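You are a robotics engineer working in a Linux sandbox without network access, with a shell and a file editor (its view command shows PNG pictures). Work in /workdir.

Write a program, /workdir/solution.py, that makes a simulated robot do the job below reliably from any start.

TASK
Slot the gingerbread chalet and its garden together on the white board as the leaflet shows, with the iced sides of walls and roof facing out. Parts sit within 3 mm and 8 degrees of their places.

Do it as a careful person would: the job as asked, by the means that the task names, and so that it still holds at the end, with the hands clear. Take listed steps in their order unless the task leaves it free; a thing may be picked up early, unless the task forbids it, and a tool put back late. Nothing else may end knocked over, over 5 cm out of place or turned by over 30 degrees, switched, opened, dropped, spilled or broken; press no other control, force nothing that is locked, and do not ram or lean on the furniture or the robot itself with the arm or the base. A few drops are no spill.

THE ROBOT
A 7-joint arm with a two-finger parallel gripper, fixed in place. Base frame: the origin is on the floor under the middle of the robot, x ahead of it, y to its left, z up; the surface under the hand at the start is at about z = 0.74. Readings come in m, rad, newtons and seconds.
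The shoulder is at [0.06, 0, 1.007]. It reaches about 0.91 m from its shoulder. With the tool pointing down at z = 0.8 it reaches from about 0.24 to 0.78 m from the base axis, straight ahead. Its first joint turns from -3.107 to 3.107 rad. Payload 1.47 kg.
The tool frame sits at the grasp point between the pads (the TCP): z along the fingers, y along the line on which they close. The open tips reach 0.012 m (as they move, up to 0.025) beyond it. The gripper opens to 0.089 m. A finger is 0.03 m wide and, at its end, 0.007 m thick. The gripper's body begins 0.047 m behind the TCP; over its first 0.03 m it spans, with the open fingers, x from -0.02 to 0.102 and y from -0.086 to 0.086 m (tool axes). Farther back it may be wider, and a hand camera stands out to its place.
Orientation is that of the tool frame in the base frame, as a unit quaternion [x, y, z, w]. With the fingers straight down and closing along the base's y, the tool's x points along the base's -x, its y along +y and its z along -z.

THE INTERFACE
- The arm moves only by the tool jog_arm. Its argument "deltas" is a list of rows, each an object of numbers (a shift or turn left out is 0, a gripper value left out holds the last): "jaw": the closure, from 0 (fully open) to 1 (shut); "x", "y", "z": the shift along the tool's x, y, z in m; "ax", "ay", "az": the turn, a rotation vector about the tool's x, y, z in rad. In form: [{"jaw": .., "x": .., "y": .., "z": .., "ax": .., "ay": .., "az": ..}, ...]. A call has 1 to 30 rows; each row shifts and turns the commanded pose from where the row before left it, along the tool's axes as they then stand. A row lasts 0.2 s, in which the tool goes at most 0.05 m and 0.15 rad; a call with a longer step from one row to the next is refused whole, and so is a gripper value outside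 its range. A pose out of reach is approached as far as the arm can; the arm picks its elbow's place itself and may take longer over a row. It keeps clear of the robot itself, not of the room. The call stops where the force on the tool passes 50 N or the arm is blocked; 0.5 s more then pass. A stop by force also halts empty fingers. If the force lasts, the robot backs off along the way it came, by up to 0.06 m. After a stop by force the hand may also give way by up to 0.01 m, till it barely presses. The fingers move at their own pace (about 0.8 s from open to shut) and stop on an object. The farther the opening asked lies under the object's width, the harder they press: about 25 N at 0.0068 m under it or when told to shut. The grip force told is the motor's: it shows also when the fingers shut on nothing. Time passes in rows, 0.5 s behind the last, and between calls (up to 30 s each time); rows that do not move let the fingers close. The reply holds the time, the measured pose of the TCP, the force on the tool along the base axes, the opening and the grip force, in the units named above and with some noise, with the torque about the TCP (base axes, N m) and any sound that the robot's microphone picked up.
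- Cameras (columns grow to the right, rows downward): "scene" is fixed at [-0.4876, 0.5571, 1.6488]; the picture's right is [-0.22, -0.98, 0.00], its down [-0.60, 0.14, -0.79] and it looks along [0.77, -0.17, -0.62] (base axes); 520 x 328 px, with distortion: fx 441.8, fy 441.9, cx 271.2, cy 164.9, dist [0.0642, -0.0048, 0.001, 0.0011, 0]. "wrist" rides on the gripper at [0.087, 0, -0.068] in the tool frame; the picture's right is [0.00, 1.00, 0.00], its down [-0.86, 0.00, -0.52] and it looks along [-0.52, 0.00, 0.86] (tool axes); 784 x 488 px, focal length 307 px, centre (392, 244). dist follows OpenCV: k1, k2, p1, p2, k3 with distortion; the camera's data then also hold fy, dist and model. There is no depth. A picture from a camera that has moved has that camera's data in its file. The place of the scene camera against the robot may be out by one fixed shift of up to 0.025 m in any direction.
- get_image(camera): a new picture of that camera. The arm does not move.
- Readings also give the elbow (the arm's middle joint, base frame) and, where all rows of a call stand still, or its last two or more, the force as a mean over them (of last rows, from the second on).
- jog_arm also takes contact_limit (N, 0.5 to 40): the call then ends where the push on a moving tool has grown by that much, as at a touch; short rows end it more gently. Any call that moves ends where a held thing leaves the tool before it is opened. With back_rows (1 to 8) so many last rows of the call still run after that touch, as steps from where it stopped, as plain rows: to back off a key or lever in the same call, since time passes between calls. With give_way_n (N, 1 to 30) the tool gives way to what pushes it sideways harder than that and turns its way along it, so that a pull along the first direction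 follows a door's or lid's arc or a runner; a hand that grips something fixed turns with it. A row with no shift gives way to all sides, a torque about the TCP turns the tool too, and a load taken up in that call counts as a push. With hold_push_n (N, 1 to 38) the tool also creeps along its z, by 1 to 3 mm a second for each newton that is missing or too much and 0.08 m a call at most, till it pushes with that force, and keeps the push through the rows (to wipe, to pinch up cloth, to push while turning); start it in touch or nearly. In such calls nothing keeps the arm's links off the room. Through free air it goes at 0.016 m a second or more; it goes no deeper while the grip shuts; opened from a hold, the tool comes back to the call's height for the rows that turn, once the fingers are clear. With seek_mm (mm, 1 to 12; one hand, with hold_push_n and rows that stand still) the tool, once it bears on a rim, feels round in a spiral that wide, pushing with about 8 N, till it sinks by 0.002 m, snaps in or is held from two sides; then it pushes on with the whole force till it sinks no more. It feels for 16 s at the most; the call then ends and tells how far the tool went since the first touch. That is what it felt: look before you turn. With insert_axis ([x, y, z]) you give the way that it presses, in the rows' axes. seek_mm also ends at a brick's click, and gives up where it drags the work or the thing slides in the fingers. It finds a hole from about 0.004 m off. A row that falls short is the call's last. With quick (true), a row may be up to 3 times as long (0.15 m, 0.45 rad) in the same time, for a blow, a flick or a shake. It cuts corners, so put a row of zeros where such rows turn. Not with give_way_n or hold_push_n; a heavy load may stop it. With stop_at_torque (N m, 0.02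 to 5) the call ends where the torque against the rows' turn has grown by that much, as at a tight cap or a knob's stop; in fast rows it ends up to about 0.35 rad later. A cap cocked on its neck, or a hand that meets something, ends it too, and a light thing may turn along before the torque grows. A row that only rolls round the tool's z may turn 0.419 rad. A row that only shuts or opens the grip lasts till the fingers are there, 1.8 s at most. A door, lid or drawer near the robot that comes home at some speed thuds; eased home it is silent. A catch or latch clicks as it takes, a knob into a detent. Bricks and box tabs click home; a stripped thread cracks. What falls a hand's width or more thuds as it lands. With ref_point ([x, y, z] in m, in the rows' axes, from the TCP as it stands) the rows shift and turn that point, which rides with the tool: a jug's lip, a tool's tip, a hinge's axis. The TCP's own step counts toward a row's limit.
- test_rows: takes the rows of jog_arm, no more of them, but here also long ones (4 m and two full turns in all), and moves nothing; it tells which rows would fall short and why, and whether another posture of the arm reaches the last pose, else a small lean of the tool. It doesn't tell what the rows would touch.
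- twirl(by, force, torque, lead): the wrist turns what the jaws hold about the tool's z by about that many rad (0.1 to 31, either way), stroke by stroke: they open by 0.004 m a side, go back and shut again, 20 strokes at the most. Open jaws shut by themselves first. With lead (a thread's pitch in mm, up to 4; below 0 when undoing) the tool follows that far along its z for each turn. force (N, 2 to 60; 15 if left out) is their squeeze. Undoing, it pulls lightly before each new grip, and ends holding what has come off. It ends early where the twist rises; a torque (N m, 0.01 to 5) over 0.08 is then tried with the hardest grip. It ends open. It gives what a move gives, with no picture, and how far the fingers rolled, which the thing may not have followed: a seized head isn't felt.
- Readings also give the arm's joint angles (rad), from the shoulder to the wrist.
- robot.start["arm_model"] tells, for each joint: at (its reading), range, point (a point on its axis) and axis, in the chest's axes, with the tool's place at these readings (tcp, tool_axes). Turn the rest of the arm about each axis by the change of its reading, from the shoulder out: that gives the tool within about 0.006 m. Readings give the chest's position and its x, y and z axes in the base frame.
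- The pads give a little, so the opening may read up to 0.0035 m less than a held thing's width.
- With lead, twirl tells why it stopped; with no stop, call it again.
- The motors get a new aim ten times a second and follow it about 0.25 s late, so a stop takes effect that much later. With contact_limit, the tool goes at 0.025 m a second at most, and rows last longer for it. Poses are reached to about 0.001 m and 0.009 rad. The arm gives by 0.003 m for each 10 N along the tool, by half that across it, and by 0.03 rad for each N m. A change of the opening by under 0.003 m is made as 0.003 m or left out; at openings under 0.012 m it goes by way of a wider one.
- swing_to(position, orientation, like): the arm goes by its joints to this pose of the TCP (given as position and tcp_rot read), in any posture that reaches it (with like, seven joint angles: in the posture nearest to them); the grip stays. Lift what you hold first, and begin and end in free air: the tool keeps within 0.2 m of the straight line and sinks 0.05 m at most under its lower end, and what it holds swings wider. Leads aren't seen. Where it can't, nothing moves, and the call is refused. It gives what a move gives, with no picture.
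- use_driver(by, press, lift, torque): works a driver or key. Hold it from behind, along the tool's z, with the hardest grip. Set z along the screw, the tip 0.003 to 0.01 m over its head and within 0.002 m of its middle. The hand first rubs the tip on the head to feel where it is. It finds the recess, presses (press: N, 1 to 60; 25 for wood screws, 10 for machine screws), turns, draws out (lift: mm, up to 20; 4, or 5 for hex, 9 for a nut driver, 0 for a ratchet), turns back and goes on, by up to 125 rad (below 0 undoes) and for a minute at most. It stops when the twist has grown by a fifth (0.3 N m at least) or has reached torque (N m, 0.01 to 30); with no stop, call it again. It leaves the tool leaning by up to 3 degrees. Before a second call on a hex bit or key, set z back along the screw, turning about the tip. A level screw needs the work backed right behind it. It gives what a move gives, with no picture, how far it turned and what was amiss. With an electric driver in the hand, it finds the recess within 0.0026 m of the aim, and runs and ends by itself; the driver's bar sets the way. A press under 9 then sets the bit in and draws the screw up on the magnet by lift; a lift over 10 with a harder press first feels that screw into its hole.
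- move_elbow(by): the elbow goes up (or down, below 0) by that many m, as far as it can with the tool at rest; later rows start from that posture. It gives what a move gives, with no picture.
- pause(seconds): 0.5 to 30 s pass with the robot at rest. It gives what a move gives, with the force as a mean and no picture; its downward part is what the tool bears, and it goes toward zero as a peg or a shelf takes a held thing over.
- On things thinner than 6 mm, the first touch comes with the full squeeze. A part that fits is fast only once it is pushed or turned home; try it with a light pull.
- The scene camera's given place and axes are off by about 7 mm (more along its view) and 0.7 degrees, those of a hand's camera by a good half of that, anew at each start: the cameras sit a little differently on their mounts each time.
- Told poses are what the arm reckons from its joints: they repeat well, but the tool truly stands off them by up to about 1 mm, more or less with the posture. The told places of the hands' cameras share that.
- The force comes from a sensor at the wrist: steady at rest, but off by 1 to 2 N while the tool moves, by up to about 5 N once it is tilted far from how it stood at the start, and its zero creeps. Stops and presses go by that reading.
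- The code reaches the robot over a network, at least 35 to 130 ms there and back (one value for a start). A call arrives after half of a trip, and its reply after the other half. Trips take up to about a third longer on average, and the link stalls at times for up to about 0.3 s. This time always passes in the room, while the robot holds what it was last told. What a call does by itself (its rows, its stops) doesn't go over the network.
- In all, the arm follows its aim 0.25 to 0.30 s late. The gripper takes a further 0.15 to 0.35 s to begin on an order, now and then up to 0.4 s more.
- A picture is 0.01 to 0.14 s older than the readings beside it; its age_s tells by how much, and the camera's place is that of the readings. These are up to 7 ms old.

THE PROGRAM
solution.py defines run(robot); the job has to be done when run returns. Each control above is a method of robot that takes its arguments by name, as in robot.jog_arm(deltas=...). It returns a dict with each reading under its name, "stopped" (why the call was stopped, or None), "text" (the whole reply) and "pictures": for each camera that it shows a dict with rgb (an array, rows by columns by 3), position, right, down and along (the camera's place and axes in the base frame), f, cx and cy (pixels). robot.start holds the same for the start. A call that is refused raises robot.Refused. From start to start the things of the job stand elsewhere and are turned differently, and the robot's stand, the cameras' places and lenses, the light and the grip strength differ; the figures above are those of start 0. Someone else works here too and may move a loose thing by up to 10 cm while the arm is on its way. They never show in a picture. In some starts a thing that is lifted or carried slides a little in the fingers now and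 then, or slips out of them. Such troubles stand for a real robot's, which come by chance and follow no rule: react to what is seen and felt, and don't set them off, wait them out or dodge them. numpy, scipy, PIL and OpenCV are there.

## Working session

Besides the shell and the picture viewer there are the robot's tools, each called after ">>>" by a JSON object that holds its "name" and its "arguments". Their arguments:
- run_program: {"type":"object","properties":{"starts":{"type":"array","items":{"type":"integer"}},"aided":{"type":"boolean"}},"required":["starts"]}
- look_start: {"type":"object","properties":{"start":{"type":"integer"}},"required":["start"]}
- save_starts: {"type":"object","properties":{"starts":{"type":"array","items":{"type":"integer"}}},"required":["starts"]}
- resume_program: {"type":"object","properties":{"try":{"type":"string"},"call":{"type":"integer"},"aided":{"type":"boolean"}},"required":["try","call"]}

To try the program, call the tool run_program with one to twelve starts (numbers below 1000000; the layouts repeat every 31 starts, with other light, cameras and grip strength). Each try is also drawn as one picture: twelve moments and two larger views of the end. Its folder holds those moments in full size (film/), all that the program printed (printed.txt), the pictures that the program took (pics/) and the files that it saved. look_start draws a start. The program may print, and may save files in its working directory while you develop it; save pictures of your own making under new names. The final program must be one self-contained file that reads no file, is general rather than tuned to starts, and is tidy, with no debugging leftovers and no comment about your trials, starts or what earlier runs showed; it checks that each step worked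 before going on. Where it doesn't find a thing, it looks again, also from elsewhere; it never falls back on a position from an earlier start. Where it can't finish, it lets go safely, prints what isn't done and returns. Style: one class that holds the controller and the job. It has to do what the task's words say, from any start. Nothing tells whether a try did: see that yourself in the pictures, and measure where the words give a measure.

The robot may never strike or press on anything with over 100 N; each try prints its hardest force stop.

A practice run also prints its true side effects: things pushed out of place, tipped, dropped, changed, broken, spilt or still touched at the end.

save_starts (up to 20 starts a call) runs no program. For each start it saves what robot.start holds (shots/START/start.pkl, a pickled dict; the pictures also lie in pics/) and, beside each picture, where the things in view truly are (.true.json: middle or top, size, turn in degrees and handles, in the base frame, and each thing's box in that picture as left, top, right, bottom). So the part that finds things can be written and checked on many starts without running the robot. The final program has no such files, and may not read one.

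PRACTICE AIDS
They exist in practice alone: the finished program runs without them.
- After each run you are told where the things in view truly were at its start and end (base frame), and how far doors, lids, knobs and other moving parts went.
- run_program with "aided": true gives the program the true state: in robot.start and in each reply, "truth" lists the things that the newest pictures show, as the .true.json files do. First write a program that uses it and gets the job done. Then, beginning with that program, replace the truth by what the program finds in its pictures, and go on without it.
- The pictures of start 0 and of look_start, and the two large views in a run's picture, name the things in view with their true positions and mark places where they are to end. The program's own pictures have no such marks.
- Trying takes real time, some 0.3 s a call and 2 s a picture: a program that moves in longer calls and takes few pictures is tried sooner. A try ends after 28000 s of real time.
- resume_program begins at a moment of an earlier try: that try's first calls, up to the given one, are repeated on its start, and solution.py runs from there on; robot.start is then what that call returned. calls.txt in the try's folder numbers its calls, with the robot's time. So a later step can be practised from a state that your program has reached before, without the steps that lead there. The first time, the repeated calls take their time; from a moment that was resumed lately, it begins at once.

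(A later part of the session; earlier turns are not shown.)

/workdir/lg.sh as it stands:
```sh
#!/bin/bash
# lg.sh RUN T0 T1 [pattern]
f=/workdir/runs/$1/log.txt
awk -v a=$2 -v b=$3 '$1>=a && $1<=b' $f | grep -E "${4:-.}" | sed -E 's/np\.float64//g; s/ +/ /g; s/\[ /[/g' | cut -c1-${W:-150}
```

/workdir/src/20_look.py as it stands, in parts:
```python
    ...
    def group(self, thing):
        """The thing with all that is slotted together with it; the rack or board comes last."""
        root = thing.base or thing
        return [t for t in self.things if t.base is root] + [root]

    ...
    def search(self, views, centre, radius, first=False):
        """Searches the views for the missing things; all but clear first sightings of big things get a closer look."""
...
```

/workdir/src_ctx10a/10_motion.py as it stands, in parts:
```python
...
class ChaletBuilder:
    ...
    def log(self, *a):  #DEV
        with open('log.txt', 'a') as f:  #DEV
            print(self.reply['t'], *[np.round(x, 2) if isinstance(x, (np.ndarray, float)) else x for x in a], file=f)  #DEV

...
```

View /workdir/v/a.png

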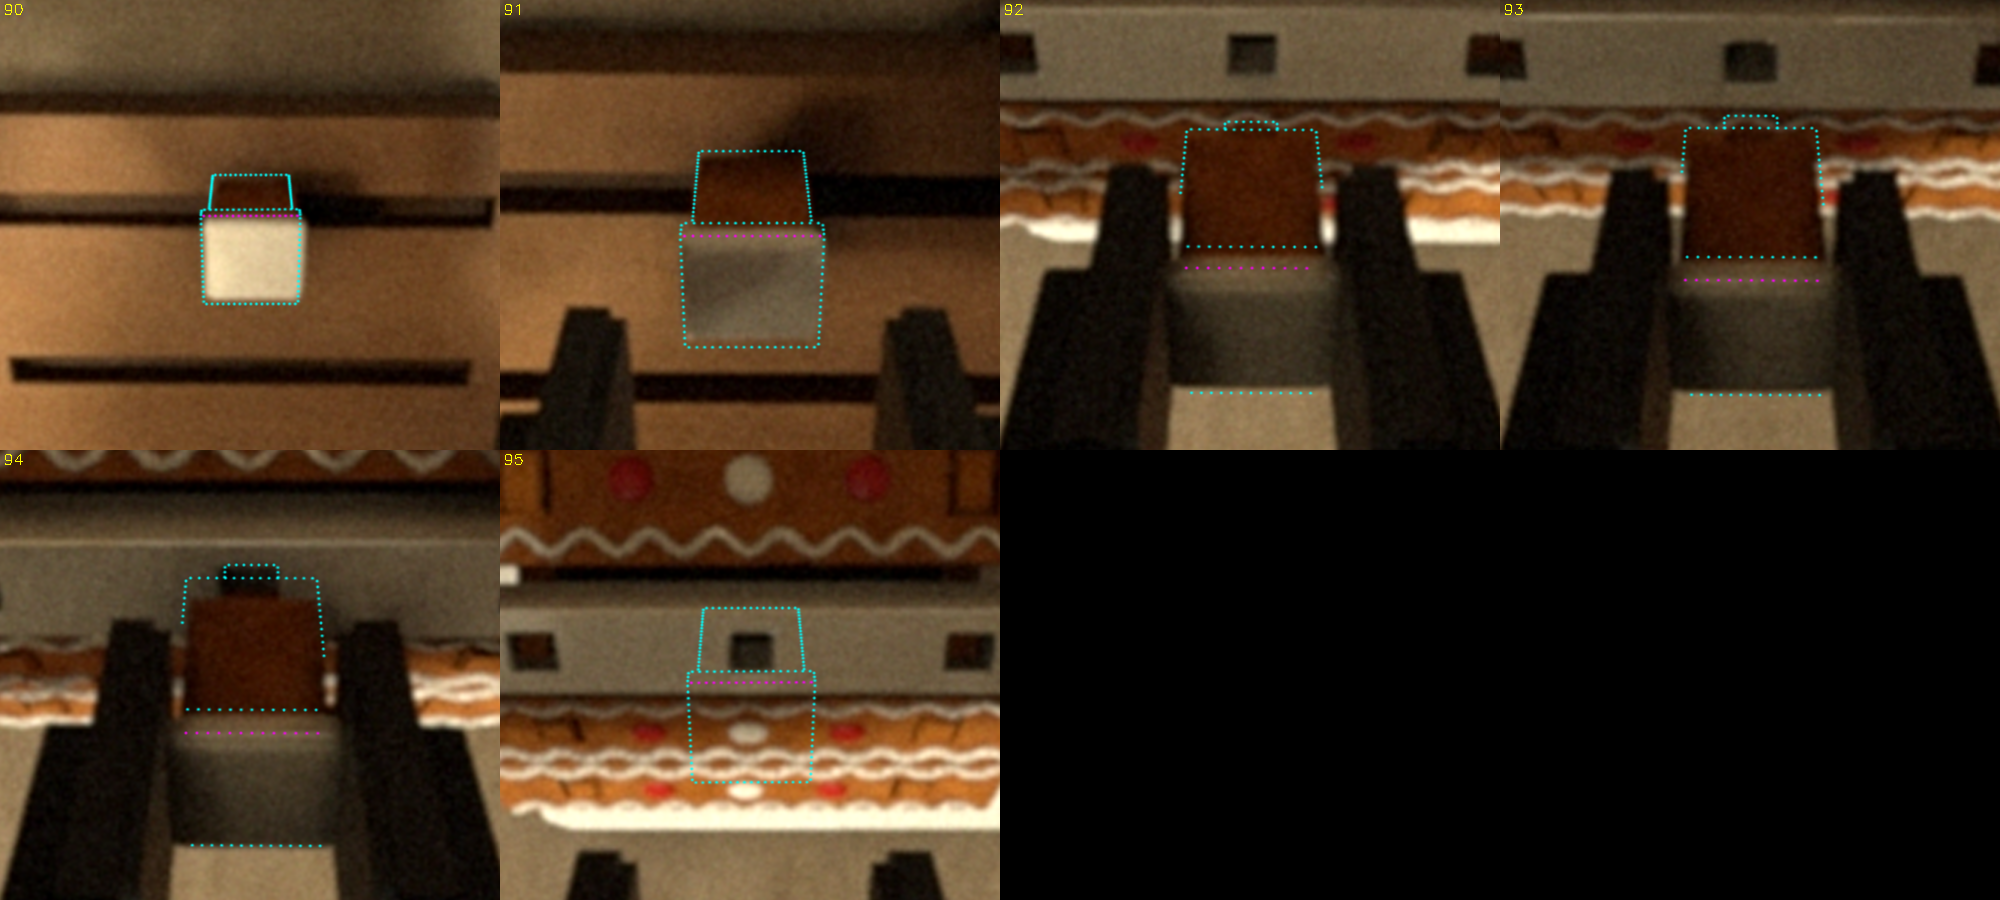

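```bash
cd /workdir; cat > t53.py <<'E'
import glob,re,sys
kind=sys.argv[1]
for f in sorted(glob.glob('runs/0[23][0-9]_start*/log.txt')):
    if int(f[5:8])<28: continue
    L=open(f).read().split('\n');on=False;out=[]
    for l in L:
        w=l.split()
        if len(w)<2: continue
        if w[1]=='PLAN':
            if out: print(f[5:-8],*out)
            on=w[2]==kind;out=[f"[{w[0]} c{w[3]} {w[-1][:2]}]"] if on else []
        if not on: continue
        if w[1]=='grip':
            v=[float(x) for x in re.search(r'\[(.*?)\]',l).group(1).split()];out.append(f"p{v[4]:.0f}")
        if w[1]=='slid?' and w[-1]=='True':
            v=[float(x) for x in re.search(r'\[(.*?)\]',l).group(1).split()];out.append(f"SLID({v[0]:.1f},{v[2]:.1f},{v[4]:.0f})")
        if w[1]=='held':
            m=re.search(r'held err \[(.*?)\] tilt (\d+)',l)
            if m: e=[float(x) for x in m.group(1).split()];out.append(f"t{m.group(2)}e{(e[0]**2+e[1]**2)**.5:.1f}/{e[2]:.0f};")
        if w[1]=='DOWN': out.append('D'+w[-3])
        if w[1]=='TROUBLE': out.append('TROUBLE');on=False
    if out: print(f[5:-8],*out)
E
python3 t53.py chimney | cut -c1-260; cat t42.py | head -50
```

```text
028_start18 [817.1 c0.14 bo] p25 t0e0.6/-0; p20 t1e0.5/-0; p-22 t3e0.6/-0; D7.6 p-25 t3e0.5/0; p25 t0e1.1/-0; D-0.29
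028_start21 [794.5 c0.0 bo] p5 t1e0.9/0; p16 t1e1.1/0; p1 t0e1.7/-0; D-0.62
028_start25 [850.8 c3.81 bo] p-28 t1e1.6/0; p-5 t2e1.1/-0; p-42 t0e0.4/-0; D0.29
028_start4 [743.0 c6.61 bo] p-33 t1e0.6/1; p-33 t2e1.4/1; p-39 t5e0.9/1; D9.62 p3 t5e1.7/1; p-11 t8e1.0/1; D10.03 p7 t8e1.1/2; p-6 SLID(-2.2,-8.5,125) t29e3.2/-0; D4.8 p7 SLID(1.1,-0.5,66) t29e4.7/-1; p37 SLID(1.3,-4.8,-25) t22e8.4/-2; D4.27 TROUBLE
028_start7 [921.9 c3.81 bo] p-32 t1e0.7/0; p-1 t3e0.9/-0; p-9 t2e1.1/0; D-0.19
028_start9 [438.0 c0.43 wa] p-9 t1e0.6/-0; p2 t1e0.4/0; p2 t0e1.1/-0; D-0.61
028_start9 [857.9 c0.0 bo] p15 t0e1.6/-0; p13 t1e0.6/-1; p10 t0e0.9/-1; D-0.29
029_start19 [1889.6 c0.12 bo] TROUBLE
029_start19 [2030.8 c8.24 wa] p-22 t1e1.6/-0; p-11 t2e1.6/-0; p-25 t2e1.7/0; D0.47
029_start19 [2090.8 c0.0 bo] p-13 t1e1.5/-0; p2 t1e1.1/0; p9 t0e1.2/-1; D-0.23
029_start23 [1320.8 c2.42 bo] TROUBLE
029_start23 [1479.3 c7.83 wa] p7 t1e0.9/0; p-8 t1e0.9/0; p-22 SLID(3.3,-7.7,201) t0e10.7/4; D4.57 p-8 SLID(-4.6,6.9,-223) t0e0.3/-0; p-51 SLID(2.8,-8.2,207) t0e11.0/4; D4.81 p-19 t1e10.6/5; p24 t11e11.9/2; D4.27
029_start23 [1627.2 c0.0 bo] TROUBLE
029_start23 [1643.2 c0.0 bo] TROUBLE
029_start23 [1656.0 c0.0 bo] TROUBLE
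029_start23 [1669.0 c0.0 bo] TROUBLE
029_start23 [1682.3 c0.0 bo] TROUBLE
029_start23 [1695.3 c0.0 bo]
030_start126 [913.4 c0.0 bo] p19 t1e0.4/-1; p-3 t2e0.7/-1; p-15 t1e1.0/-1; D0.03
030_start127 [1134.5 c8.23 wa] p-17 t1e0.4/-0; p-3 t2e0.5/1; p-9 t2e0.2/1; D0.23
030_start127 [1224.6 c0.0 bo] p5 t0e1.4/-1; p3 t1e1.1/-1; p1 t0e1.0/-0; D-0.53
030_start128 [920.3 c8.29 wa] p-13 t1e0.9/0; p-15 t1e1.0/0; p-19 t1e1.1/1; D-0.37
030_start128 [1001.3 c0.0 bo] p-5 t0e0.9/1; p-0 t0e0.6/1; p6 t0e0.2/0; D-0.14
030_start132 [710.6 c0.0 wa] p-1 t1e0.3/0; p-4 t1e0.9/0; p23 t0e0.4/1; D-1.17
030_start132 [973.2 c0.0 bo] p1 t0e0.6/1; p-1 t0e1.2/1; p22 t0e0.5/0; D-0.72
030_start133 [417.8 c0.46 wa] p-12 t1e1.5/1; p3 t1e0.7/1; p2 t0e0.8/1; D-0.4
030_start133 [917.7 c0.0 bo] p-6 t0e0.9/1; p20 t0e1.0/2; p-10 t1e0.7/1; D-0.45
030_start142 [807.1 c0.14 bo] p-3 t1e0.6/-0; p10 t1e0.4/-0; p7 t0e0.8/-0; D-0.22
030_start142 [1310.3 c7.91 wa] p-31 t1e0.2/0; p-1 t3e0.1/0; p-39 SLID(-2.7,-0.4,8) t3e2.9/0; D-0.38
030_start142 [1406.0 c0.0 bo] p-25 t1e0.6/-0; p0 t0e0.4/0; p28 t0e0.4/-0; D-0.0
030_start149 [1046.1 c7.91 wa] p15 SLID(0.9,0.5,-52) t1e0.4/1; p2 t4e0.6/2; p-8 t3e0.4/2; D0.57
030_start149 [1146.7 c0.0 bo] p45 t1e2.0/2; p-24 t2e1.9/2; p6 t1e1.6/2; D1.06
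030_start154 [885.3 c0.37 bo] p9 t1e0.1/0; p-5 t1e0.4/0; p13 t0e0.2/0; D0.6
031_start155 [974.7 c0.3 bo] p5 t1e0.7/1; p9 t1e0.6/1; p5 t0e0.7/0; D-0.27
031_start156 [831.7 c0.0 bo] p17 t1e1.5/0; p1 t2e1.0/1; p16 t0e0.9/0; D-0.21
031_start160 [782.5 c0.0 bo] TROUBLE
031_start160 [918.0 c7.9 wa] p-29 t1e0.6/0; p-13 t2e1.0/0; p-55 t1e1.1/1; D-0.07
031_start160 [1010.2 c0.0 bo] p6 t1e0.8/-0; p-0 t1e1.0/-0; p23 t0e0.9/-0; D-1.08
031_start161 [817.0 c1.87 bo] p-9 t1e0.9/0; p1 t1e0.8/1; p16 t0e0.2/0; D0.05
031_start162 [1418.9 c8.23 wa] p-18 t1e0.4/0; p-15 t2e0.8/-0; p-2 t2e0.3/0; D0.54
031_start162 [1494.9 c0.0 bo] p-2 t0e0.6/0; p8 t0e0.6/-0; p-2 t0e0.3/-0; D0.59
031_start165 [949.5 c1.02 bo] p-21 t1e1.1/1; p1 t1e1.1/1; p20 t0e1.4/1; D0.16
031_start166 [902.4 c0.01 bo] p-9 t0e0.6/0; p-2 t0e0.5/1; p14 t1e0.8/0; D7.21 p-3 t1e0.2/-0; p7 t0e0.8/-0; D7.1 p-1 t0e0.4/1; p27 t0e0.9/0; D-1.02
031_start167 [977.1 c1.94 bo] p-1 t1e0.6/-0; p-6 t0e0.2/-0; p-30 t0e0.6/-0; D0.37
031_start168 [779.6 c0.0 bo] p-4 t1e1.4/1; p1 t1e1.5/-0; p25 t0e1.7/-0; D-1.38
031_start169 [866.7 c0.13 bo] p10 t0e0.6/1; p13 t0e1.1/1; p-5 t0e1.0/1; D0.24
031_start170 [822.7 c0.13 bo] p-5 t1e0.7/1; p-4 t1e0.9/1; p14 t0e0.3/0; D-0.9
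031_start171 [621.0 c1.26 wa] p-11 t1e0.8/-1; p-5 t1e0.5/-0; p-12 t0e0.3/0; D0.05
031_start171 [943.9 c0.0 bo] p-12 t0e0.2/-0; p-2 t1e0.4/0; p43 t0e0.9/-1; D-0.32
038_start149 [1003.4 c7.91 wa] p19 t1e1.5/1; p-4 t1e0.7/2; p-47 t0e1.1/1; D0.09
038_start149 [1104.3 c0.0 bo] p38 t1e2.1/3; p1 t2e2.2/3; p-42 t2e1.6/3; D10.69 p-3 t2e1.7/3; p21 t0e1.6/3; D1.45
038_start154 [803.8 c0.37 bo] TROUBLE
038_start154 [827.3 c0.37 bo] p10 t1e1.3/2; p10 t1e1.9/1; p-43 t2e1.3/1; D9.88 p7 t2e0.9/1; p8 t0e1.0/1; D1.09
038_start170 [775.6 c0.13 bo] p-9 t0e0.7/0; p4 t1e0.4/0; p-8 t0e1.0/0; D-0.64
038_start201 [1196.3 c0.13 bo] p-5 t0e1.1/-0; p-1 t0e1.4/0; p22 t0e1.0/-1; D-0.62
038_start206 [745.3 c0.0 wa] p-6 t1e0.4/-0; p1 t1e0.9/0; p20 t0e0.1/-0; D-0.75
038_start206 [1003.1 c0.0 bo] p-3 t0e0.5/0; p-5 t1e0.5/-0; p-0 t0e0.3/-0; D-0.56
038_start211 [978.4 c7.91 wa] p-41 t1e0.2/-0; p-5 t3e0.9/-0; p12 t2e0.9/0; D0.69
038_start211 [1081.1 c0.0 bo] p69 t1e0.6/-0; p13 t4e0.1/-1; p-3 SLID(-7.5,6.2,-37) t6e7.8/-7; D2.16 TROUBLE
038_start211 [1337.6 c7.91 wa] p-0 SLID(-3.4,4.6,-95) t1e5.0/-1; p-0 t6e5.6/-2; p6 SLID(-3.0,1.1,78) t6e6.5/-2; D-3.01
038_start211 [1439.9 c0.0 bo] p-30 t0e0.9/-0; p2 SLID(-1.8,0.8,88) t1e1.6/-1; p36 t2e1.8/-1; D-2.58
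from dev import *
import sys
SEQ=pickle.load(open('seqs.pkl','rb'))
def covered(view, thing):
    uv, depth = project(view, apply(thing.pose, thing.shape.edges[:, 0]))
    mask = np.zeros(view.seen.shape, np.uint8)
    if depth.min() > 0.02:
        cv2.fillConvexPoly(mask, cv2.convexHull(uv.astype(np.int32)), 1)
    return cv2.dilate(mask, np.ones((4, 4), np.uint8)) > 0
def make(mask,slide,p_local,x_first=.6,gain=.15,thr=1.55,xs=1.0,zfirst=.4):
    def measure_grip(self, view, first):
        part, others = self.held, without(self.things, [self.held])
        frame = self.tool @ pose(UP * (tip_length(self.opening) - 0.008))
        if slide: frame=frame@pose(R=rot(0,np.arctan2(-self.tool[2,0],-self.tool[2,2]),0))
        if mask:
            seen=view.seen.copy()
            for t in others:
                if t.kind in FIRS: seen&=~covered(view,t)
            view=Record(**dict(vars(view),seen=seen))
        def fit(x, z, turn, spread, widths):
            start = frame @ twist([x, 0, z, 0, turn, 0])
            model = thing_of(part.kind, start @ inv(frame) @ self.tool @ self.grip)
            found = fit_edges([model], start, [view], spread, widths, others)
            slide = np.abs(untwist(inv(frame) @ found.frame)) @ [20, 0, 10, 0, 0, 0]
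            found.pose, found.score, found.slide = found.change @ model.pose, found.support + found.crosswise, slide
            return found
        roll=.006;pitch=p_local
        best = fit(0, 0, 0, [x_first * MM, 0.7 * MM, zfirst * MM, roll, pitch, 0.008] if first
                   else [0.2 * MM, 0.3 * MM, MM, roll, pitch, 0.004], [2 * MM, MM, MM])
        if best.score < thr:
            if slide: c=(fit(0,z*MM,0,[xs*MM,.7*MM,3*MM,roll,pitch,.008],[2*MM,MM,MM]) for z in range(-8,21,4))
            else: c=(fit(*start, [3 * MM, 0.7 * MM, 3 * MM, roll, 0.05, 0.008], [4 * MM, 2 * MM, MM, MM])
                        for start in itertools.product((0, -0.005, 0.005), (0, -0.005, 0.005, 0.01), (0, -0.1, 0.1)))
            slid=max(c,key=lambda f: f.score - f.slide)
            if slid.score - slid.slide > best.score + gain: best = slid
        part.pose, self.grip = best.pose, inv(self.tool) @ best.pose
    return measure_grip
def evaluate(kind,variants,verbose=()):
    E={k:[] for k in variants}
    for s in SEQ[kind]:
        if s[0]['tilt']>6: continue
        V=[load(e['run'],e['view']) for e in s]
        for name,f in variants.items():
            me=Record(grip=s[0]['prior'].copy());rows=[]
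            for i,(e,(d,v,th)) in enumerate(zip(s,V)):
                me.things=th;me.held=[t for t in th if t.held][0];me.tool=d['tool'];me.opening=d['opening'];me.held.pose=me.tool@me.grip
                f(me,v,i==0)
                err=(middle(me.held)-e['centre'])@me.held.pose[:3,:3]*1000
                turn=rotvec(inv(s[0]['prior'])@me.grip)
                rows.append((*err,turn[1]*1000,turn[0]*1000,i))
```

```bash
cd /workdir; for k in toadstool plank beam; do echo $k $(python3 t53.py $k | wc -l); python3 t53.py $k | grep "SLID\|D.*D" | cut -c1-230; done; grep -l "seqs.pkl" t4*.py; sed -n 1,40p t41.py
```

```text
toadstool 57
029_start0 [2214.4 c2.47 bo] p1 SLID(-0.6,-0.3,6) t1e0.4/1; p-0 t1e0.6/0; p-5 t0e0.4/1; D0.14
029_start23 [2857.1 c6.0 bo] p-7 t1e0.9/-0; p4 t1e1.1/0; p7 t1e1.1/-0; D9.49 p7 t1e0.5/0; p16 t0e1.4/1; D0.57
031_start155 [1489.1 c3.8 bo] p4 t0e0.6/0; p4 t1e1.1/1; p-5 SLID(0.9,-4.1,6) t2e1.6/2; D1.48
031_start165 [759.9 c0.0 wa] p22 t0e0.2/1; p2 t1e0.0/1; p-25 SLID(-0.2,-2.6,36) t1e0.0/1; D-0.14
031_start169 [1393.6 c2.88 bo] p10 SLID(1.6,-0.6,-1) t0e1.9/1; p-1 t0e1.6/2; p-12 t0e1.3/1; D1.59
031_start170 [1387.4 c0.81 bo] p-25 t1e1.4/0; p19 t2e0.7/1; p-7 SLID(-2.5,1.2,-122) t4e3.2/0; D-1.11
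031_start171 [1289.2 c0.81 bo] p8 t0e0.1/0; p-5 t1e1.0/-0; p1 SLID(-2.6,0.8,-39) t0e3.8/-1; D-1.14
038_start149 [1641.5 c0.81 bo] p9 t0e1.3/2; p2 t1e1.0/2; p-8 t2e1.3/3; D9.84 p4 t2e1.4/2; p9 t0e1.3/3; D1.2
038_start201 [1610.3 c0.81 bo] p-17 t1e1.0/1; p1 t1e0.8/1; p-11 SLID(-1.8,1.2,-32) t0e2.5/0; D-0.63
plank 172
029_start0 [966.0 c0.0 bo] p-9 t28e1.5/-0; p-2 t28e0.9/-1; p-10 t28e1.7/-1; D8.31 p1 t28e1.5/-1; p-8 t28e1.3/-1; D8.34 p1 t28e1.5/-1; p-6 t28e1.1/-1; D-0.7
029_start23 [1094.2 c3.31 bo] p9 t28e0.5/1; p-8 t28e0.6/0; p-27 SLID(-0.3,0.2,-65) t28e0.8/-1; D3.48
030_start149 [730.8 c3.17 bo] p-6 t28e0.9/0; p-0 t28e0.4/1; p-11 t29e0.8/1; D7.03 p1 t29e0.3/0; p-4 t28e0.8/0; D7.2 p3 t28e0.9/0; p-9 t29e1.6/0; D5.44
031_start155 [671.3 c0.0 bo] p-4 SLID(0.4,3.4,-1) t28e0.8/0; p-2 t28e0.4/0; p-5 t28e0.1/0; D-0.58
031_start156 [445.6 c-0.0 bo] p-11 SLID(-0.5,4.0,-4) t28e0.5/0; p-1 t28e0.5/1; TROUBLE
031_start165 [534.2 c3.18 bo] p-7 t28e0.7/-0; p-1 t28e0.6/1; p-6 t31e1.1/0; D7.32 p1 t31e0.9/0; p-0 t28e1.6/-0; D7.59 p2 t28e1.6/1; p-1 t29e1.6/0; D7.46 p1 t29e1.4/0; p-3 t28e1.4/1; D7.02 p1 t28e1.4/0; p1 t28e1.3/0; D7.42 p1 t28e1
038_start149 [776.0 c3.17 bo] p-2 t28e0.3/1; p-0 t29e0.2/2; p-1 t28e0.8/2; D8.0 p3 t28e0.6/1; p4 t29e0.6/2; D6.35
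038_start201 [632.3 c3.22 bo] p-0 t28e0.9/1; p1 t28e0.8/-0; p7 t29e0.4/1; D6.94 p2 t29e0.8/0; p-1 t28e0.9/0; D7.99 p0 t28e1.0/-0; p-2 t28e0.6/-0; D7.18 p1 t28e1.2/0; p-0 t28e1.1/-0; D7.65 p0 t28e0.8/-0; p1 t28e0.6/0; D7.89 p-0 t28
beam 48
029_start19 [1714.2 c1.5 bo] p1 t1e0.5/-1; p-0 t0e0.9/-1; p-41 SLID(0.5,-0.6,-89) t5e1.1/-1; D11.55 p1 t5e0.5/-1; p-48 SLID(0.6,-0.9,-78) t5e1.2/0; D12.53 p0 t5e0.4/-0; p-44 SLID(0.1,-0.4,-92) t6e1.0/-1; D12.51 TROUBLE
t40.py
t41.py
t42.py
from dev import *
S=pickle.load(open('grips.pkl','rb'))
out={}
for kind in S:
    last=None;seqs=[]
    for r in S[kind]:
        d=pickle.load(open(f"runs/{r['run']}/view{r['view']:03d}.pkl",'rb'))
        held=[t for t in d['things'] if t[2]]
        if not held or held[0][0]!=kind: continue
        M=held[0][1]
        T_=[t for t in d['truth'] or [] if KIND.get(t['name'])==kind]
        if not T_: continue
        t=min(T_,key=lambda t:norm(apply(M,SHAPES[kind].middle)-t['centre']))
        e=dict(run=r['run'],view=r['view'],kind=kind,centre=np.array(t['centre']),tilt=t['tilt'],tool=d['tool'],prior=inv(d['tool'])@M)
        if last is None or last['run']!=r['run'] or r['view']!=last['view']+1: seqs.append([])
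        seqs[-1].append(e);last=e
    out[kind]=seqs;n=0
    if kind in FIRS: continue
    for s in seqs:
        g=s[0]['prior'];rows=[]
        for e in s:
            dc=(apply(inv(e['tool']),e['centre'])-apply(g,SHAPES[e['kind']].middle))*1000
            rows.append((dc[0],dc[2],e['tilt'],np.degrees(np.arccos((e['tool']@g)[2,2]))))
        rows=np.array(rows)
        if np.abs(rows[:,:2]).max()>3 or np.abs(rows[:,2]-rows[:,3]).max()>2.5:
            n+=1;print(' ',s[0]['run'],s[0]['view'],' | '.join('%.1f %.1f t%d/%d'%tuple(r) for r in rows[:5]))
    print(kind,n,'of',len(seqs))
pickle.dump(out,open('seqs.pkl','wb'))
```

```bash
cd /workdir; cat t40.py; sed -n 50,80p t42.py; cat t43.py | head -20; python3 t53.py plank | grep "031_start165 .534\|038_start201 .632"
```

```text
from dev import *
import re
# sequences of in-hand measurements of firs
S=pickle.load(open('grips.pkl','rb'))
seqs=[]
for kind in FIRS:
    last=None
    for r in S[kind]:
        d=pickle.load(open(f"runs/{r['run']}/view{r['view']:03d}.pkl",'rb'))
        held=[t for t in d['things'] if t[2]]
        if not held or held[0][0]!=kind: continue
        M=held[0][1]
        T_=[t for t in d['truth'] or [] if KIND.get(t['name'])==kind]
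        if not T_: continue
        t=min(T_,key=lambda t:norm(apply(M,SHAPES[kind].middle)-t['centre']))
        e=dict(run=r['run'],view=r['view'],kind=kind,centre=np.array(t['centre']),tilt=t['tilt'],tool=d['tool'],prior=inv(d['tool'])@M)
        if last is None or last['run']!=r['run'] or r['view']!=last['view']+1: seqs.append([])
        seqs[-1].append(e);last=e
pickle.dump(seqs,open('firseqs.pkl','wb'))
n=0
for s in seqs:
    g=s[0]['prior'];rows=[]
    for e in s:
        dc=(apply(inv(e['tool']),e['centre'])-apply(g,SHAPES[e['kind']].middle))*1000
        tilt=np.degrees(np.arccos((e['tool']@g)[2,2]))
        rows.append((dc[0],dc[2],e['tilt'],tilt))
    rows=np.array(rows)
    if np.abs(rows[:,:2]).max()>2.2 or np.abs(rows[:,2]-rows[:,3]).max()>2.5:
        n+=1;print(s[0]['run'],s[0]['view'],s[0]['kind'][0],' | '.join('%.1f %.1f t%d/%d'%tuple(r) for r in rows))
print(n,'of',len(seqs))
                rows.append((*err,turn[1]*1000,turn[0]*1000,i))
            E[name]+=rows;rows=np.array(rows)
            if name in verbose and (np.abs(rows[:,0]).max()>2 or np.abs(rows[:,2]).max()>3.5): print('   ',name,s[0]['run'],s[0]['view'],' | '.join('%.1f %.1f p%d'%tuple(r[[0,2,3]]) for r in rows))
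    for name,r in E.items():
        r=np.array(r);k=r[:,5]>0
        print(kind,name,'rms',np.sqrt((r[k,:5]**2).mean(0)).round(2),'p95',np.percentile(np.abs(r[k,:5]),95,axis=0).round(1),'max',np.abs(r[k,:5]).max(0).round(1),flush=True)
if __name__=='__main__':
    evaluate(sys.argv[1],dict(old=make(0,0,.015),slide=make(0,1,.015,xs=.6),slide4=make(0,1,.004,xs=.6),mask4=make(1,1,.004,xs=.6),mask4x=make(1,1,.004,x_first=.3,xs=.3,zfirst=1)),verbose=('mask4x',))
from t42 import *
for k in sys.argv[1:]:
    if k in FIRS: evaluate(k,dict(s4=make(0,1,.004,xs=.6),s4g=make(0,1,.004,xs=.6,gain=.25),s6=make(0,1,.004,xs=.6,zfirst=1),s4t=make(0,1,.004,xs=.6,thr=1.3)),verbose=('s4',))
    else: evaluate(k,dict(old=make(0,0,.015),s15=make(0,1,.015,xs=.6),s4=make(0,1,.004,xs=.6),s8x=make(0,1,.008,xs=1.5)),verbose=('s4',))
031_start165 [534.2 c3.18 bo] p-7 t28e0.7/-0; p-1 t28e0.6/1; p-6 t31e1.1/0; D7.32 p1 t31e0.9/0; p-0 t28e1.6/-0; D7.59 p2 t28e1.6/1; p-1 t29e1.6/0; D7.46 p1 t29e1.4/0; p-3 t28e1.4/1; D7.02 p1 t28e1.4/0; p1 t28e1.3/0; D7.42 p1 t28e1.3/1; p-2 t28e1.5/1; D7.66 p2 t28e0.8/0; p1 t28e1.3/0; D7.56 TROUBLE
038_start201 [632.3 c3.22 bo] p-0 t28e0.9/1; p1 t28e0.8/-0; p7 t29e0.4/1; D6.94 p2 t29e0.8/0; p-1 t28e0.9/0; D7.99 p0 t28e1.0/-0; p-2 t28e0.6/-0; D7.18 p1 t28e1.2/0; p-0 t28e1.1/-0; D7.65 p0 t28e0.8/-0; p1 t28e0.6/0; D7.89 p-0 t28e0.7/0; p0 t28e0.2/-0; D7.65 p1 t28e0.6/1; p0 t28e0.8/1; D7.77 TROUBLE
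```

```bash
cd /workdir; W=200 ./lg.sh 038_start201 660 800 | grep -v "track\|anchor\|view\|grip\|slid" | cut -c1-170 | head -64;  W=200 ./lg.sh 038_start201 800 1000 "PLAN|DOWN|TROUBLE|misfit|PRESS" | cut -c1-150
```

```text
666.8 held err [-0.9 0.1 0.8] tilt 28 yaw -146.0 board err [0.1 0.1 0.6] tilt 0 yaw -146.0 to go [-0.14 -12.82 53.64 0.8 -3.81 -0.54]
669.1 held err [-0.6 0.5 -0. ] tilt 28 yaw -146.0 board err [0.2 0.2 0.8] tilt 0 yaw -146.0 to go [-6.000e-02 -9.000e-02 2.668e+01 6.360e+00 -5.190e+00 2.000e-02]
672.0 creep 9.8 [-0.03 -0.25 0.09] [0. 0. 0.] 4.9 m
672.9 creep 8.23 [0.26 0.23 -0.18] [0.04 -0.21 0.12] 4.9 
674.9 creep 7.23 [-0.04 -0.04 0.03] [-0.02 -0.33 0.05] 4.8 m
675.9 creep 7.21 [-0.15 0.16 0.02] [-0.26 -0. -0.21] 4.4 
677.9 creep 5.87 [0.22 0.2 -0.16] [-0. 0.35 -0. ] 4.1 m
679.9 creep 5.09 [-0.09 0.29 -0.05] [0.04 0.35 0.3 ] 4.9 m
681.9 creep 5.09 [-0.09 0.29 -0.05] [-0.05 0.26 0.23] 4.7 m
683.9 creep 3.98 [0.47 -0.3 -0.12] [-0.89 -0.2 2.86] 5.4 m
686.0 creep 3.45 [-0.1 -0.6 0.23] [-0.26 -0.1 1.66] 4.7 m
688.0 creep 3.25 [-0.02 -0.16 0.06] [-0.06 -0.19 -0.07] 4.7 m
690.0 creep 3.09 [-0.29 -0.3 0.22] [-0.21 -0.1 2.2 ] 4.6 m
692.0 creep 2.74 [0.34 0.4 -0.27] [0.43 0.45 0.42] 4.7 m
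694.1 creep 2.32 [-0.03 0.18 -0.04] [0.25 0.26 1.53] 4.7 m
696.1 creep 1.87 [0.3 -0.33 -0.03] [1.34 0.45 2.26] 4.6 m
696.1 held err [-0.4 0.1 0.6] tilt 29 yaw -145.0 board err [0.2 -0. 0.7] tilt 0 yaw -146.0 to go [-0.65 0.13 6.94 -10.34 -8.32 8.22]
696.1 DOWN plank [0. 0.] 6.94 short 6.0
697.6 held err [-0.7 0.3 0.4] tilt 29 yaw -145.0 board err [0. -0. 0.9] tilt 0 yaw -146.0 to go [-0.68 -0.02 15.2 -8.67 -10.49 7. ]
700.1 creep 9.18 [-0.01 -0.15 0.05] [0. 0. 0.] 5.0 m
700.9 creep 8.06 [-0.25 -0.54 0.27] [0.26 -0.18 -0.01] 4.1 
703.1 creep 7.65 [-0.01 0.35 -0.1 ] [0.12 -0.05 0.03] 4.9 m
704.0 creep 6.42 [0.41 -0.67 0.02] [0.28 0.07 -0.01] 4.6 
704.9 creep 4.98 [-0.06 0.26 -0.05] [0.03 0.05 -0.11] 4.7 
705.7 creep 5.13 [-0.1 0.2 -0.01] [0.12 0.14 0.01] 5.5 
707.8 creep 3.96 [0.44 0.19 -0.25] [0.59 0.45 0.76] 4.7 m
709.8 creep 3.71 [0.14 0.02 -0.07] [-0.03 0.12 2.56] 4.9 m
711.8 creep 3.02 [-0.48 0.26 0.14] [0.74 0.51 1.94] 4.4 m
711.8 held err [-0.9 0.3 0.2] tilt 28 yaw -146.0 board err [-0.4 -0.3 1. ] tilt 0 yaw -146.0 to go [1.12 1.14 7.99 -6.5 -6.2 -3.07]
711.8 DOWN plank [1. 0.] 7.99 short 6.0
713.3 held err [-0.9 0.5 -0. ] tilt 28 yaw -146.0 board err [-0.3 -0.1 1.1] tilt 0 yaw -146.0 to go [1.53 0.57 16.16 -4.31 0.6 -2.14]
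715.7 creep 9.18 [-0.36 0.76 -0.07] [0. 0. 0.] 4.5 m
716.6 creep 7.71 [0.18 0.28 -0.16] [0.16 -0.3 -0.19] 5.3 
718.9 creep 7.9 [-0.25 -0.67 0.31] [-0.18 -0.28 -0.63] 4.5 m
720.9 creep 6.74 [-0.4 0.33 0.08] [-0.07 -0.18 -0.39] 5.1 m
723.0 creep 5.28 [0.13 -0.15 -0.01] [-0.11 -0.16 -0.43] 5.3 m
724.0 creep 5.28 [0.13 -0.15 -0.01] [-0.17 -0.04 -0.35] 4.9 
726.0 creep 4.07 [0.26 0.24 -0.18] [1.21 0.57 1.05] 5.4 m
728.1 creep 4.14 [-0.42 0.36 0.08] [-0.08 -0.29 2.06] 4.4 m
730.1 creep 4.38 [-0.11 -0.16 0.1 ] [0.44 -0.39 0.67] 4.1 m
732.1 creep 4.36 [-0.08 0.31 -0.06] [0.72 0.19 0.27] 4.9 m
734.1 creep 3.9 [0.34 -0.31 -0.06] [1.62 0.17 1.66] 4.9 m
736.1 creep 3.83 [0.6 -0.42 -0.14] [0.5 -0.48 2.79] 4.6 m
738.1 creep 3.61 [0.06 -0.25 0.05] [0.96 0.37 2.59] 4.1 m
738.1 held err [-0.6 0.2 -0.2] tilt 28 yaw -146.0 board err [-0.2 -0.2 0.6] tilt 0 yaw -146.0 to go [-0.57 0.37 7.18 -6.5 -10.2 1.76]
738.1 DOWN plank [-1. 0.] 7.18 short 6.0
739.7 held err [-1.1 0.4 0.2] tilt 28 yaw -146.0 board err [-0.6 -0.4 1.7] tilt 0 yaw -146.0 to go [0.06 0.36 16.04 -0.38 -3.7 1.82]
742.2 creep 8.98 [-0.18 -0.05 0.09] [0. 0. 0.] 4.9 m
744.2 creep 8.21 [-0.38 -0.15 0.21] [-0.18 0.24 0.02] 4.3 m
745.1 creep 7.6 [0.58 -0.1 -0.23] [-0.09 0.29 0.14] 4.6 
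746.0 creep 6.13 [0.01 0.42 -0.13] [0.02 0.03 0.01] 4.6 
746.8 creep 5.4 [-0.28 0.33 0.03] [0.02 0.13 0.21] 4.9 
748.9 creep 4.39 [0.23 -0.13 -0.06] [-0.07 0.16 0.38] 4.9 m
750.9 creep 4.03 [-0.21 -0.43 0.22] [0.56 0.74 1.44] 4.6 m
750.9 held err [-1.1 0.1 -0.5] tilt 28 yaw -146.0 board err [-0.5 -0.2 0.6] tilt 0 yaw -146.0 to go [-0.18 -0.33 7.65 -4.35 -3.44 -7.01]
750.9 DOWN plank [0. 0.9] 7.65 short 6.0
752.4 held err [-0.4 0.7 -0.1] tilt 28 yaw -146.0 board err [-0.4 -0.1 1.4] tilt 0 yaw -146.0 to go [0.54 -0.77 16.12 0.43 -0.87 -5.03]
754.9 creep 9.55 [-0.41 0.18 0.13] [0. 0. 0.] 4.6 m
755.7 creep 8.24 [0.18 -0.16 -0.03] [-0.13 -0.21 -0.19] 4.4 
756.6 creep 7.14 [0.05 -0.75 0.2 ] [-0.2 -0.27 -0.05] 4.7 
758.6 creep 6.48 [-0.51 0.38 0.11] [0.35 0.32 -0.12] 4.8 m
760.6 creep 6.5 [-0.21 0.56 -0.07] [0.3 0.32 -0.09] 4.5 m
762.7 creep 5.23 [0.3 0.24 -0.2 ] [0.48 0.48 -0.09] 4.7 m
764.6 creep 5.53 [-0.01 -0.19 0.06] [0.39 0.35 0.01] 4.7 m
804.4 DOWN plank [2. 0.] 7.65 short 6.0
815.7 DOWN plank [-2. 0.] 7.77 short 6.0
817.3 TROUBLE the plank does not go in
890.6 misfit plank [0.01 0.6 -0.44 -0.2 -1.51 -2.22] 637 [0.95, 0.95, 0.41, 0.48] err [-0.4 -0. 1.3] tilt 28 yaw -146.0
890.6 misfit plank [-0.05 0.72 0.12 -21.56 6.33 4.34] 436 [0.94, 0.95, 0.72, 0.4] err [0.7 0.6 0.7] tilt 28 yaw 34.0
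890.6 PLAN plank 3.22 6.0 [0. 0. 0.03 -3.14 0. -0. ] board
947.4 DOWN plank [0. 0.] 4.9 short 6.0
952.0 misfit plank [0.39 0.21 0.58 1.85 -15.77 -1.24] 182 [0.92, 0.94, 0.79, 0.79] err [0.1 0.1 1.1] tilt 28 yaw -146.0
952.0 PLAN toadstool 0.0 0.0 [0. 0. 0.04 -3.11 0.41 -0. ] wall_rack
```

```bash
cd /workdir; for f in runs/0[23][0-9]_start*/log.txt; do n=${f:5:3}; [ $((10#$n)) -ge 28 ] && grep "DOWN plank.*short [67]" $f | awk -v r=${f:5:12} '{printf "%s ", $(NF-2)} END{if(NR)print " <"r}'; done | tr '\n' '|' | fold -w 220; echo; W=200 ./lg.sh 038_start201 632 668 | grep -v "track\|anchor\|view" | cut -c1-150;  W=200 ./lg.sh 038_start201 890 950 | grep -v "track\|anchor\|view" | cut -c1-150
```

```text
6.25 4.74  <028_start18/|4.35 4.44  <028_start21/|4.55 4.68  <028_start25/|4.05 3.94  <028_start4/l|4.94 3.78  <028_start7/l|5.88 4.73  <028_start9/l|3.91  <029_start19/|5.82 3.48  <029_start23/|5.08 4.03  <029_start5/l|
5.98 3.34  <030_start126|4.99 6.54  <030_start127|5.83 4.18  <030_start128|4.7 4.46  <030_start132|3.92 3.02  <030_start133|5.63 2.96  <030_start142|7.03 7.2 5.44 5.0  <030_start149|6.11 3.43  <030_start154|4.31 3.53  <0
31_start155|3.58 4.47  <031_start156|4.63 5.5  <031_start160|4.92 3.97  <031_start161|3.72 5.65  <031_start162|7.32 7.59 7.46 7.02 7.42 7.66 7.56 5.34 4.3  <031_start165|4.62 3.77  <031_start166|4.38 3.8  <031_start167|5
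.44 5.46  <031_start168|5.26 3.89  <031_start169|5.46 4.2  <031_start170|5.08 4.73  <031_start171|4.09 8.0 6.35  <038_start149|5.69 3.67  <038_start154|3.99 4.02  <038_start170|6.94 7.99 7.18 7.65 7.89 7.65 7.77 4.9 4.68
  <038_start201|6.34 2.99  <038_start206|4.39 3.43  <038_start211|
632.3 misfit plank [-0.42 0.54 -0.37 -9.7 2.87 -0.2 ] 172 [0.94, 0.93, 0.94, 0.86] err [-0.1 1.2 0.4] tilt 28 yaw 34.0
632.3 PLAN plank 3.22 6.0 [0. 0. 0.03 3.14 -0. 0. ] board
641.8 pick err [-0. -0.4 -0.3] tilt 0 yaw 45.0
647.7 pick err [0.3 -0.2 0. ] tilt 0 yaw 45.0
650.9 creep 2.25 [-0. -0.21 0. ] [0. 0. 0.] 0.0 m
651.7 creep 2.35 [-0.1 -0.31 0. ] [0.02 -0.24 -0.12] 0.1 
653.8 creep 1.55 [-0.2 -0.21 0. ] [0.09 0.17 -0.17] 0.1 m
654.6 creep 0.45 [-0.1 -0.22 0. ] [-0. 0.37 0.04] 0.0 
655.5 creep -0.45 [-0.1 -0.22 0. ] [0.3 0.1 -0.17] 0.1 
656.8 clasp 30.0 5.3 [0.31 0.96 -0.15]
666.8 grip [0.05 0.57 -0.18 -0.33 -0.33 0.77] 136 0.91 0.95 -0.31
666.8 held err [-0.9 0.1 0.8] tilt 28 yaw -146.0 board err [0.1 0.1 0.6] tilt 0 yaw -146.0 to go [-0.14 -12.82 53.64 0.8 -3.81 -0.54]
890.6 share plank 0.58321744
890.6 misfit plank [0.01 0.6 -0.44 -0.2 -1.51 -2.22] 637 [0.95, 0.95, 0.41, 0.48] err [-0.4 -0. 1.3] tilt 28 yaw -146.0
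890.6 share plank 0.5240675
890.6 misfit plank [-0.05 0.72 0.12 -21.56 6.33 4.34] 436 [0.94, 0.95, 0.72, 0.4] err [0.7 0.6 0.7] tilt 28 yaw 34.0
890.6 PLAN plank 3.22 6.0 [0. 0. 0.03 -3.14 0. -0. ] board
896.2 pick err [0.4 -0.1 -0.4] tilt 0 yaw 45.0
901.6 pick err [0.2 0.1 0. ] tilt 0 yaw 45.0
904.7 creep 2.58 [-0.52 0.5 -0. ] [0. 0. 0.] 0.1 m
906.7 creep 1.78 [0.18 0.1 -0. ] [0.5 0.11 0.27] 0.1 m
908.8 creep 0.78 [-0.12 0.2 -0. ] [0.45 -0.02 0.1 ] 0.1 m
910.8 creep -0.22 [-0.02 -0. 0. ] [0.36 0.18 0.01] 0.0 m
912.0 clasp 30.5 4.1 [0.17 0.85 -0.74]
922.1 grip [0.01 0.51 -0.11 -0.46 -2.24 1.54] 141 0.97 0.99 -0.26
922.1 held err [-0.3 0.2 -0.1] tilt 28 yaw -146.0 board err [-0.2 -0.7 1.7] tilt 0 yaw -146.0 to go [-0.29 -12.49 52.37 7.36 0.14 0.55]
924.4 grip [0.03 0.01 -0.05 -0.44 -0.16 0.1 ] 141 0.94 0.96 -0.26
924.4 held err [-0.5 -0.1 0.3] tilt 28 yaw -146.0 board err [-0.5 -0.6 1.5] tilt 0 yaw -146.0 to go [0.17 -0.54 26.92 -4.9 -1.72 2.12]
927.2 creep 9.28 [-0.43 0.1 0.16] [0. 0. 0.] 3.7 m
928.1 creep 8.64 [0.52 -0.06 -0.21] [0.18 0.11 0.12] 3.7 
929.0 creep 7.75 [0.28 -0.1 -0.09] [-0.16 -0.21 0.1 ] 4.1 
929.8 creep 6.84 [-0.18 -0.43 0.21] [-0.12 0.33 0.08] 3.8 
930.7 creep 6.53 [-0.1 0.39 -0.07] [0. 0.16 -0.24] 4.1 
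931.6 creep 5.16 [0.37 -0.27 -0.08] [-0.2 -0.17 0.01] 3.5 
932.4 creep 4.16 [0.08 -0.23 0.03] [0.04 0.27 -0.19] 3.3 
934.5 creep 3.21 [-0.49 0.42 0.09] [-0.34 0.25 1.15] 3.3 m
935.3 creep 2.52 [-0.17 0.04 0.06] [-0.27 0.11 0.15] 4.1 
937.3 creep 2.69 [-0.1 0.09 0.02] [-0.18 0.33 -0.06] 3.4 m
939.3 creep 2.19 [-0.2 0.06 0.07] [0.12 0.15 0.95] 3.9 m
941.3 creep 1.45 [0.02 0.26 -0.08] [0.42 0.41 2.6 ] 3.9 m
943.4 creep 1.34 [-0.59 -0.23 0.33] [0.39 0.48 3.37] 3.3 m
945.4 creep 1.32 [-0.27 -0.69 0.32] [1.46 0.76 1.09] 3.6 m
947.4 creep 1.06 [-0.09 0.19 -0.01] [0.89 1.55 2.43] 4.0 m
947.4 grip [-0.01 -0.04 -0.11 -0.18 7.05 -2.23] 131 0.93 0.96 -0.2
947.4 held err [-0.1 0.1 0.4] tilt 28 yaw -146.0 board err [-0.3 -0.9 0.9] tilt 0 yaw -146.0 to go [-0.3 -0.05 4.9 -3.74 -11.36 -7.06]
947.4 DOWN plank [0. 0.] 4.9 short 6.0
```

```bash
cd /workdir; awk '$2+0>=683 && $2+0<=690 || $3+0>=683 && $3+0<=690' runs/038_start201/calls.txt | head -8 | cut -c1-400; sed -n 500,503p runs/038_start201/calls.txt | cut -c1-300; W=200 ./lg.sh 031_start165 560 700 "held|anchor" | cut -c1-170 | awk 'NR%4==3||NR%4==0' | head -20
```

```text
539 683.9 s pause
540 684.8 s jog_arm
541 686.0 s pause
542 686.8 s jog_arm
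543 688.0 s pause
544 688.9 s jog_arm
545 690.0 s pause
500 627.7 s pause
501 627.8 s get_image
502 629.3 s jog_arm
503 630.4 s jog_arm
562.5 anchor [0.15 -0.13 -0.3 -0.82 -1.91 -0.16] 102 0.7
562.5 held err [0.2 -0.6 0.7] tilt 28 yaw -43.0 board err [0.1 0.5 1.9] tilt 0 yaw -43.0 to go [0.34 0.25 26.63 8.06 1.93 -4.02]
576.1 anchor [0.24 -0.11 -0.3 0.79 -0.04 -3.63] 92 0.86
576.1 held err [-0.2 -0.9 0.3] tilt 31 yaw -42.0 board err [0.1 0.4 1.9] tilt 0 yaw -43.0 to go [-0.14 1.81 16.52 -3.21 -0.82 7.39]
588.1 anchor [0.36 -0.05 -0.51 -1.33 -0.93 -4.69] 93 0.83
588.1 held err [0.4 -1.5 0.7] tilt 28 yaw -43.0 board err [0.3 0.5 1.8] tilt 0 yaw -43.0 to go [0.95 1.03 16.87 6.79 -2.73 0.13]
602.5 anchor [0.41 -0.07 -0.42 -0.84 0.2 -5.08] 92 0.85
602.5 held err [0. -1.4 0.2] tilt 29 yaw -43.0 board err [0.5 0.4 2.1] tilt 0 yaw -43.0 to go [-0.79 0.74 15.7 -4.12 -6.78 -2.29]
614.9 anchor [0.41 0.01 -0.57 -2.5 0.26 -4.43] 92 0.85
614.9 held err [0.2 -1.4 0.1] tilt 28 yaw -43.0 board err [0.5 0.3 2. ] tilt 0 yaw -43.0 to go [0.11 -0.32 16.33 9.61 -1.49 -0.79]
628.8 anchor [0.44 -0.02 -0.49 -0.94 -0.64 -3.85] 92 0.85
628.8 held err [0.2 -1.3 0.8] tilt 28 yaw -43.0 board err [0.7 0.2 2. ] tilt 0 yaw -43.0 to go [0.24 1.87 15.9 3.79 -6.15 -5.73]
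641.4 anchor [0.38 -0.02 -0.53 -1.02 0.01 -3.62] 91 0.84
641.4 held err [0.1 -0.8 0.4] tilt 28 yaw -43.0 board err [0.6 0.5 2. ] tilt 0 yaw -43.0 to go [1.85 0.52 15.89 -0.63 -0.85 2.62]
```

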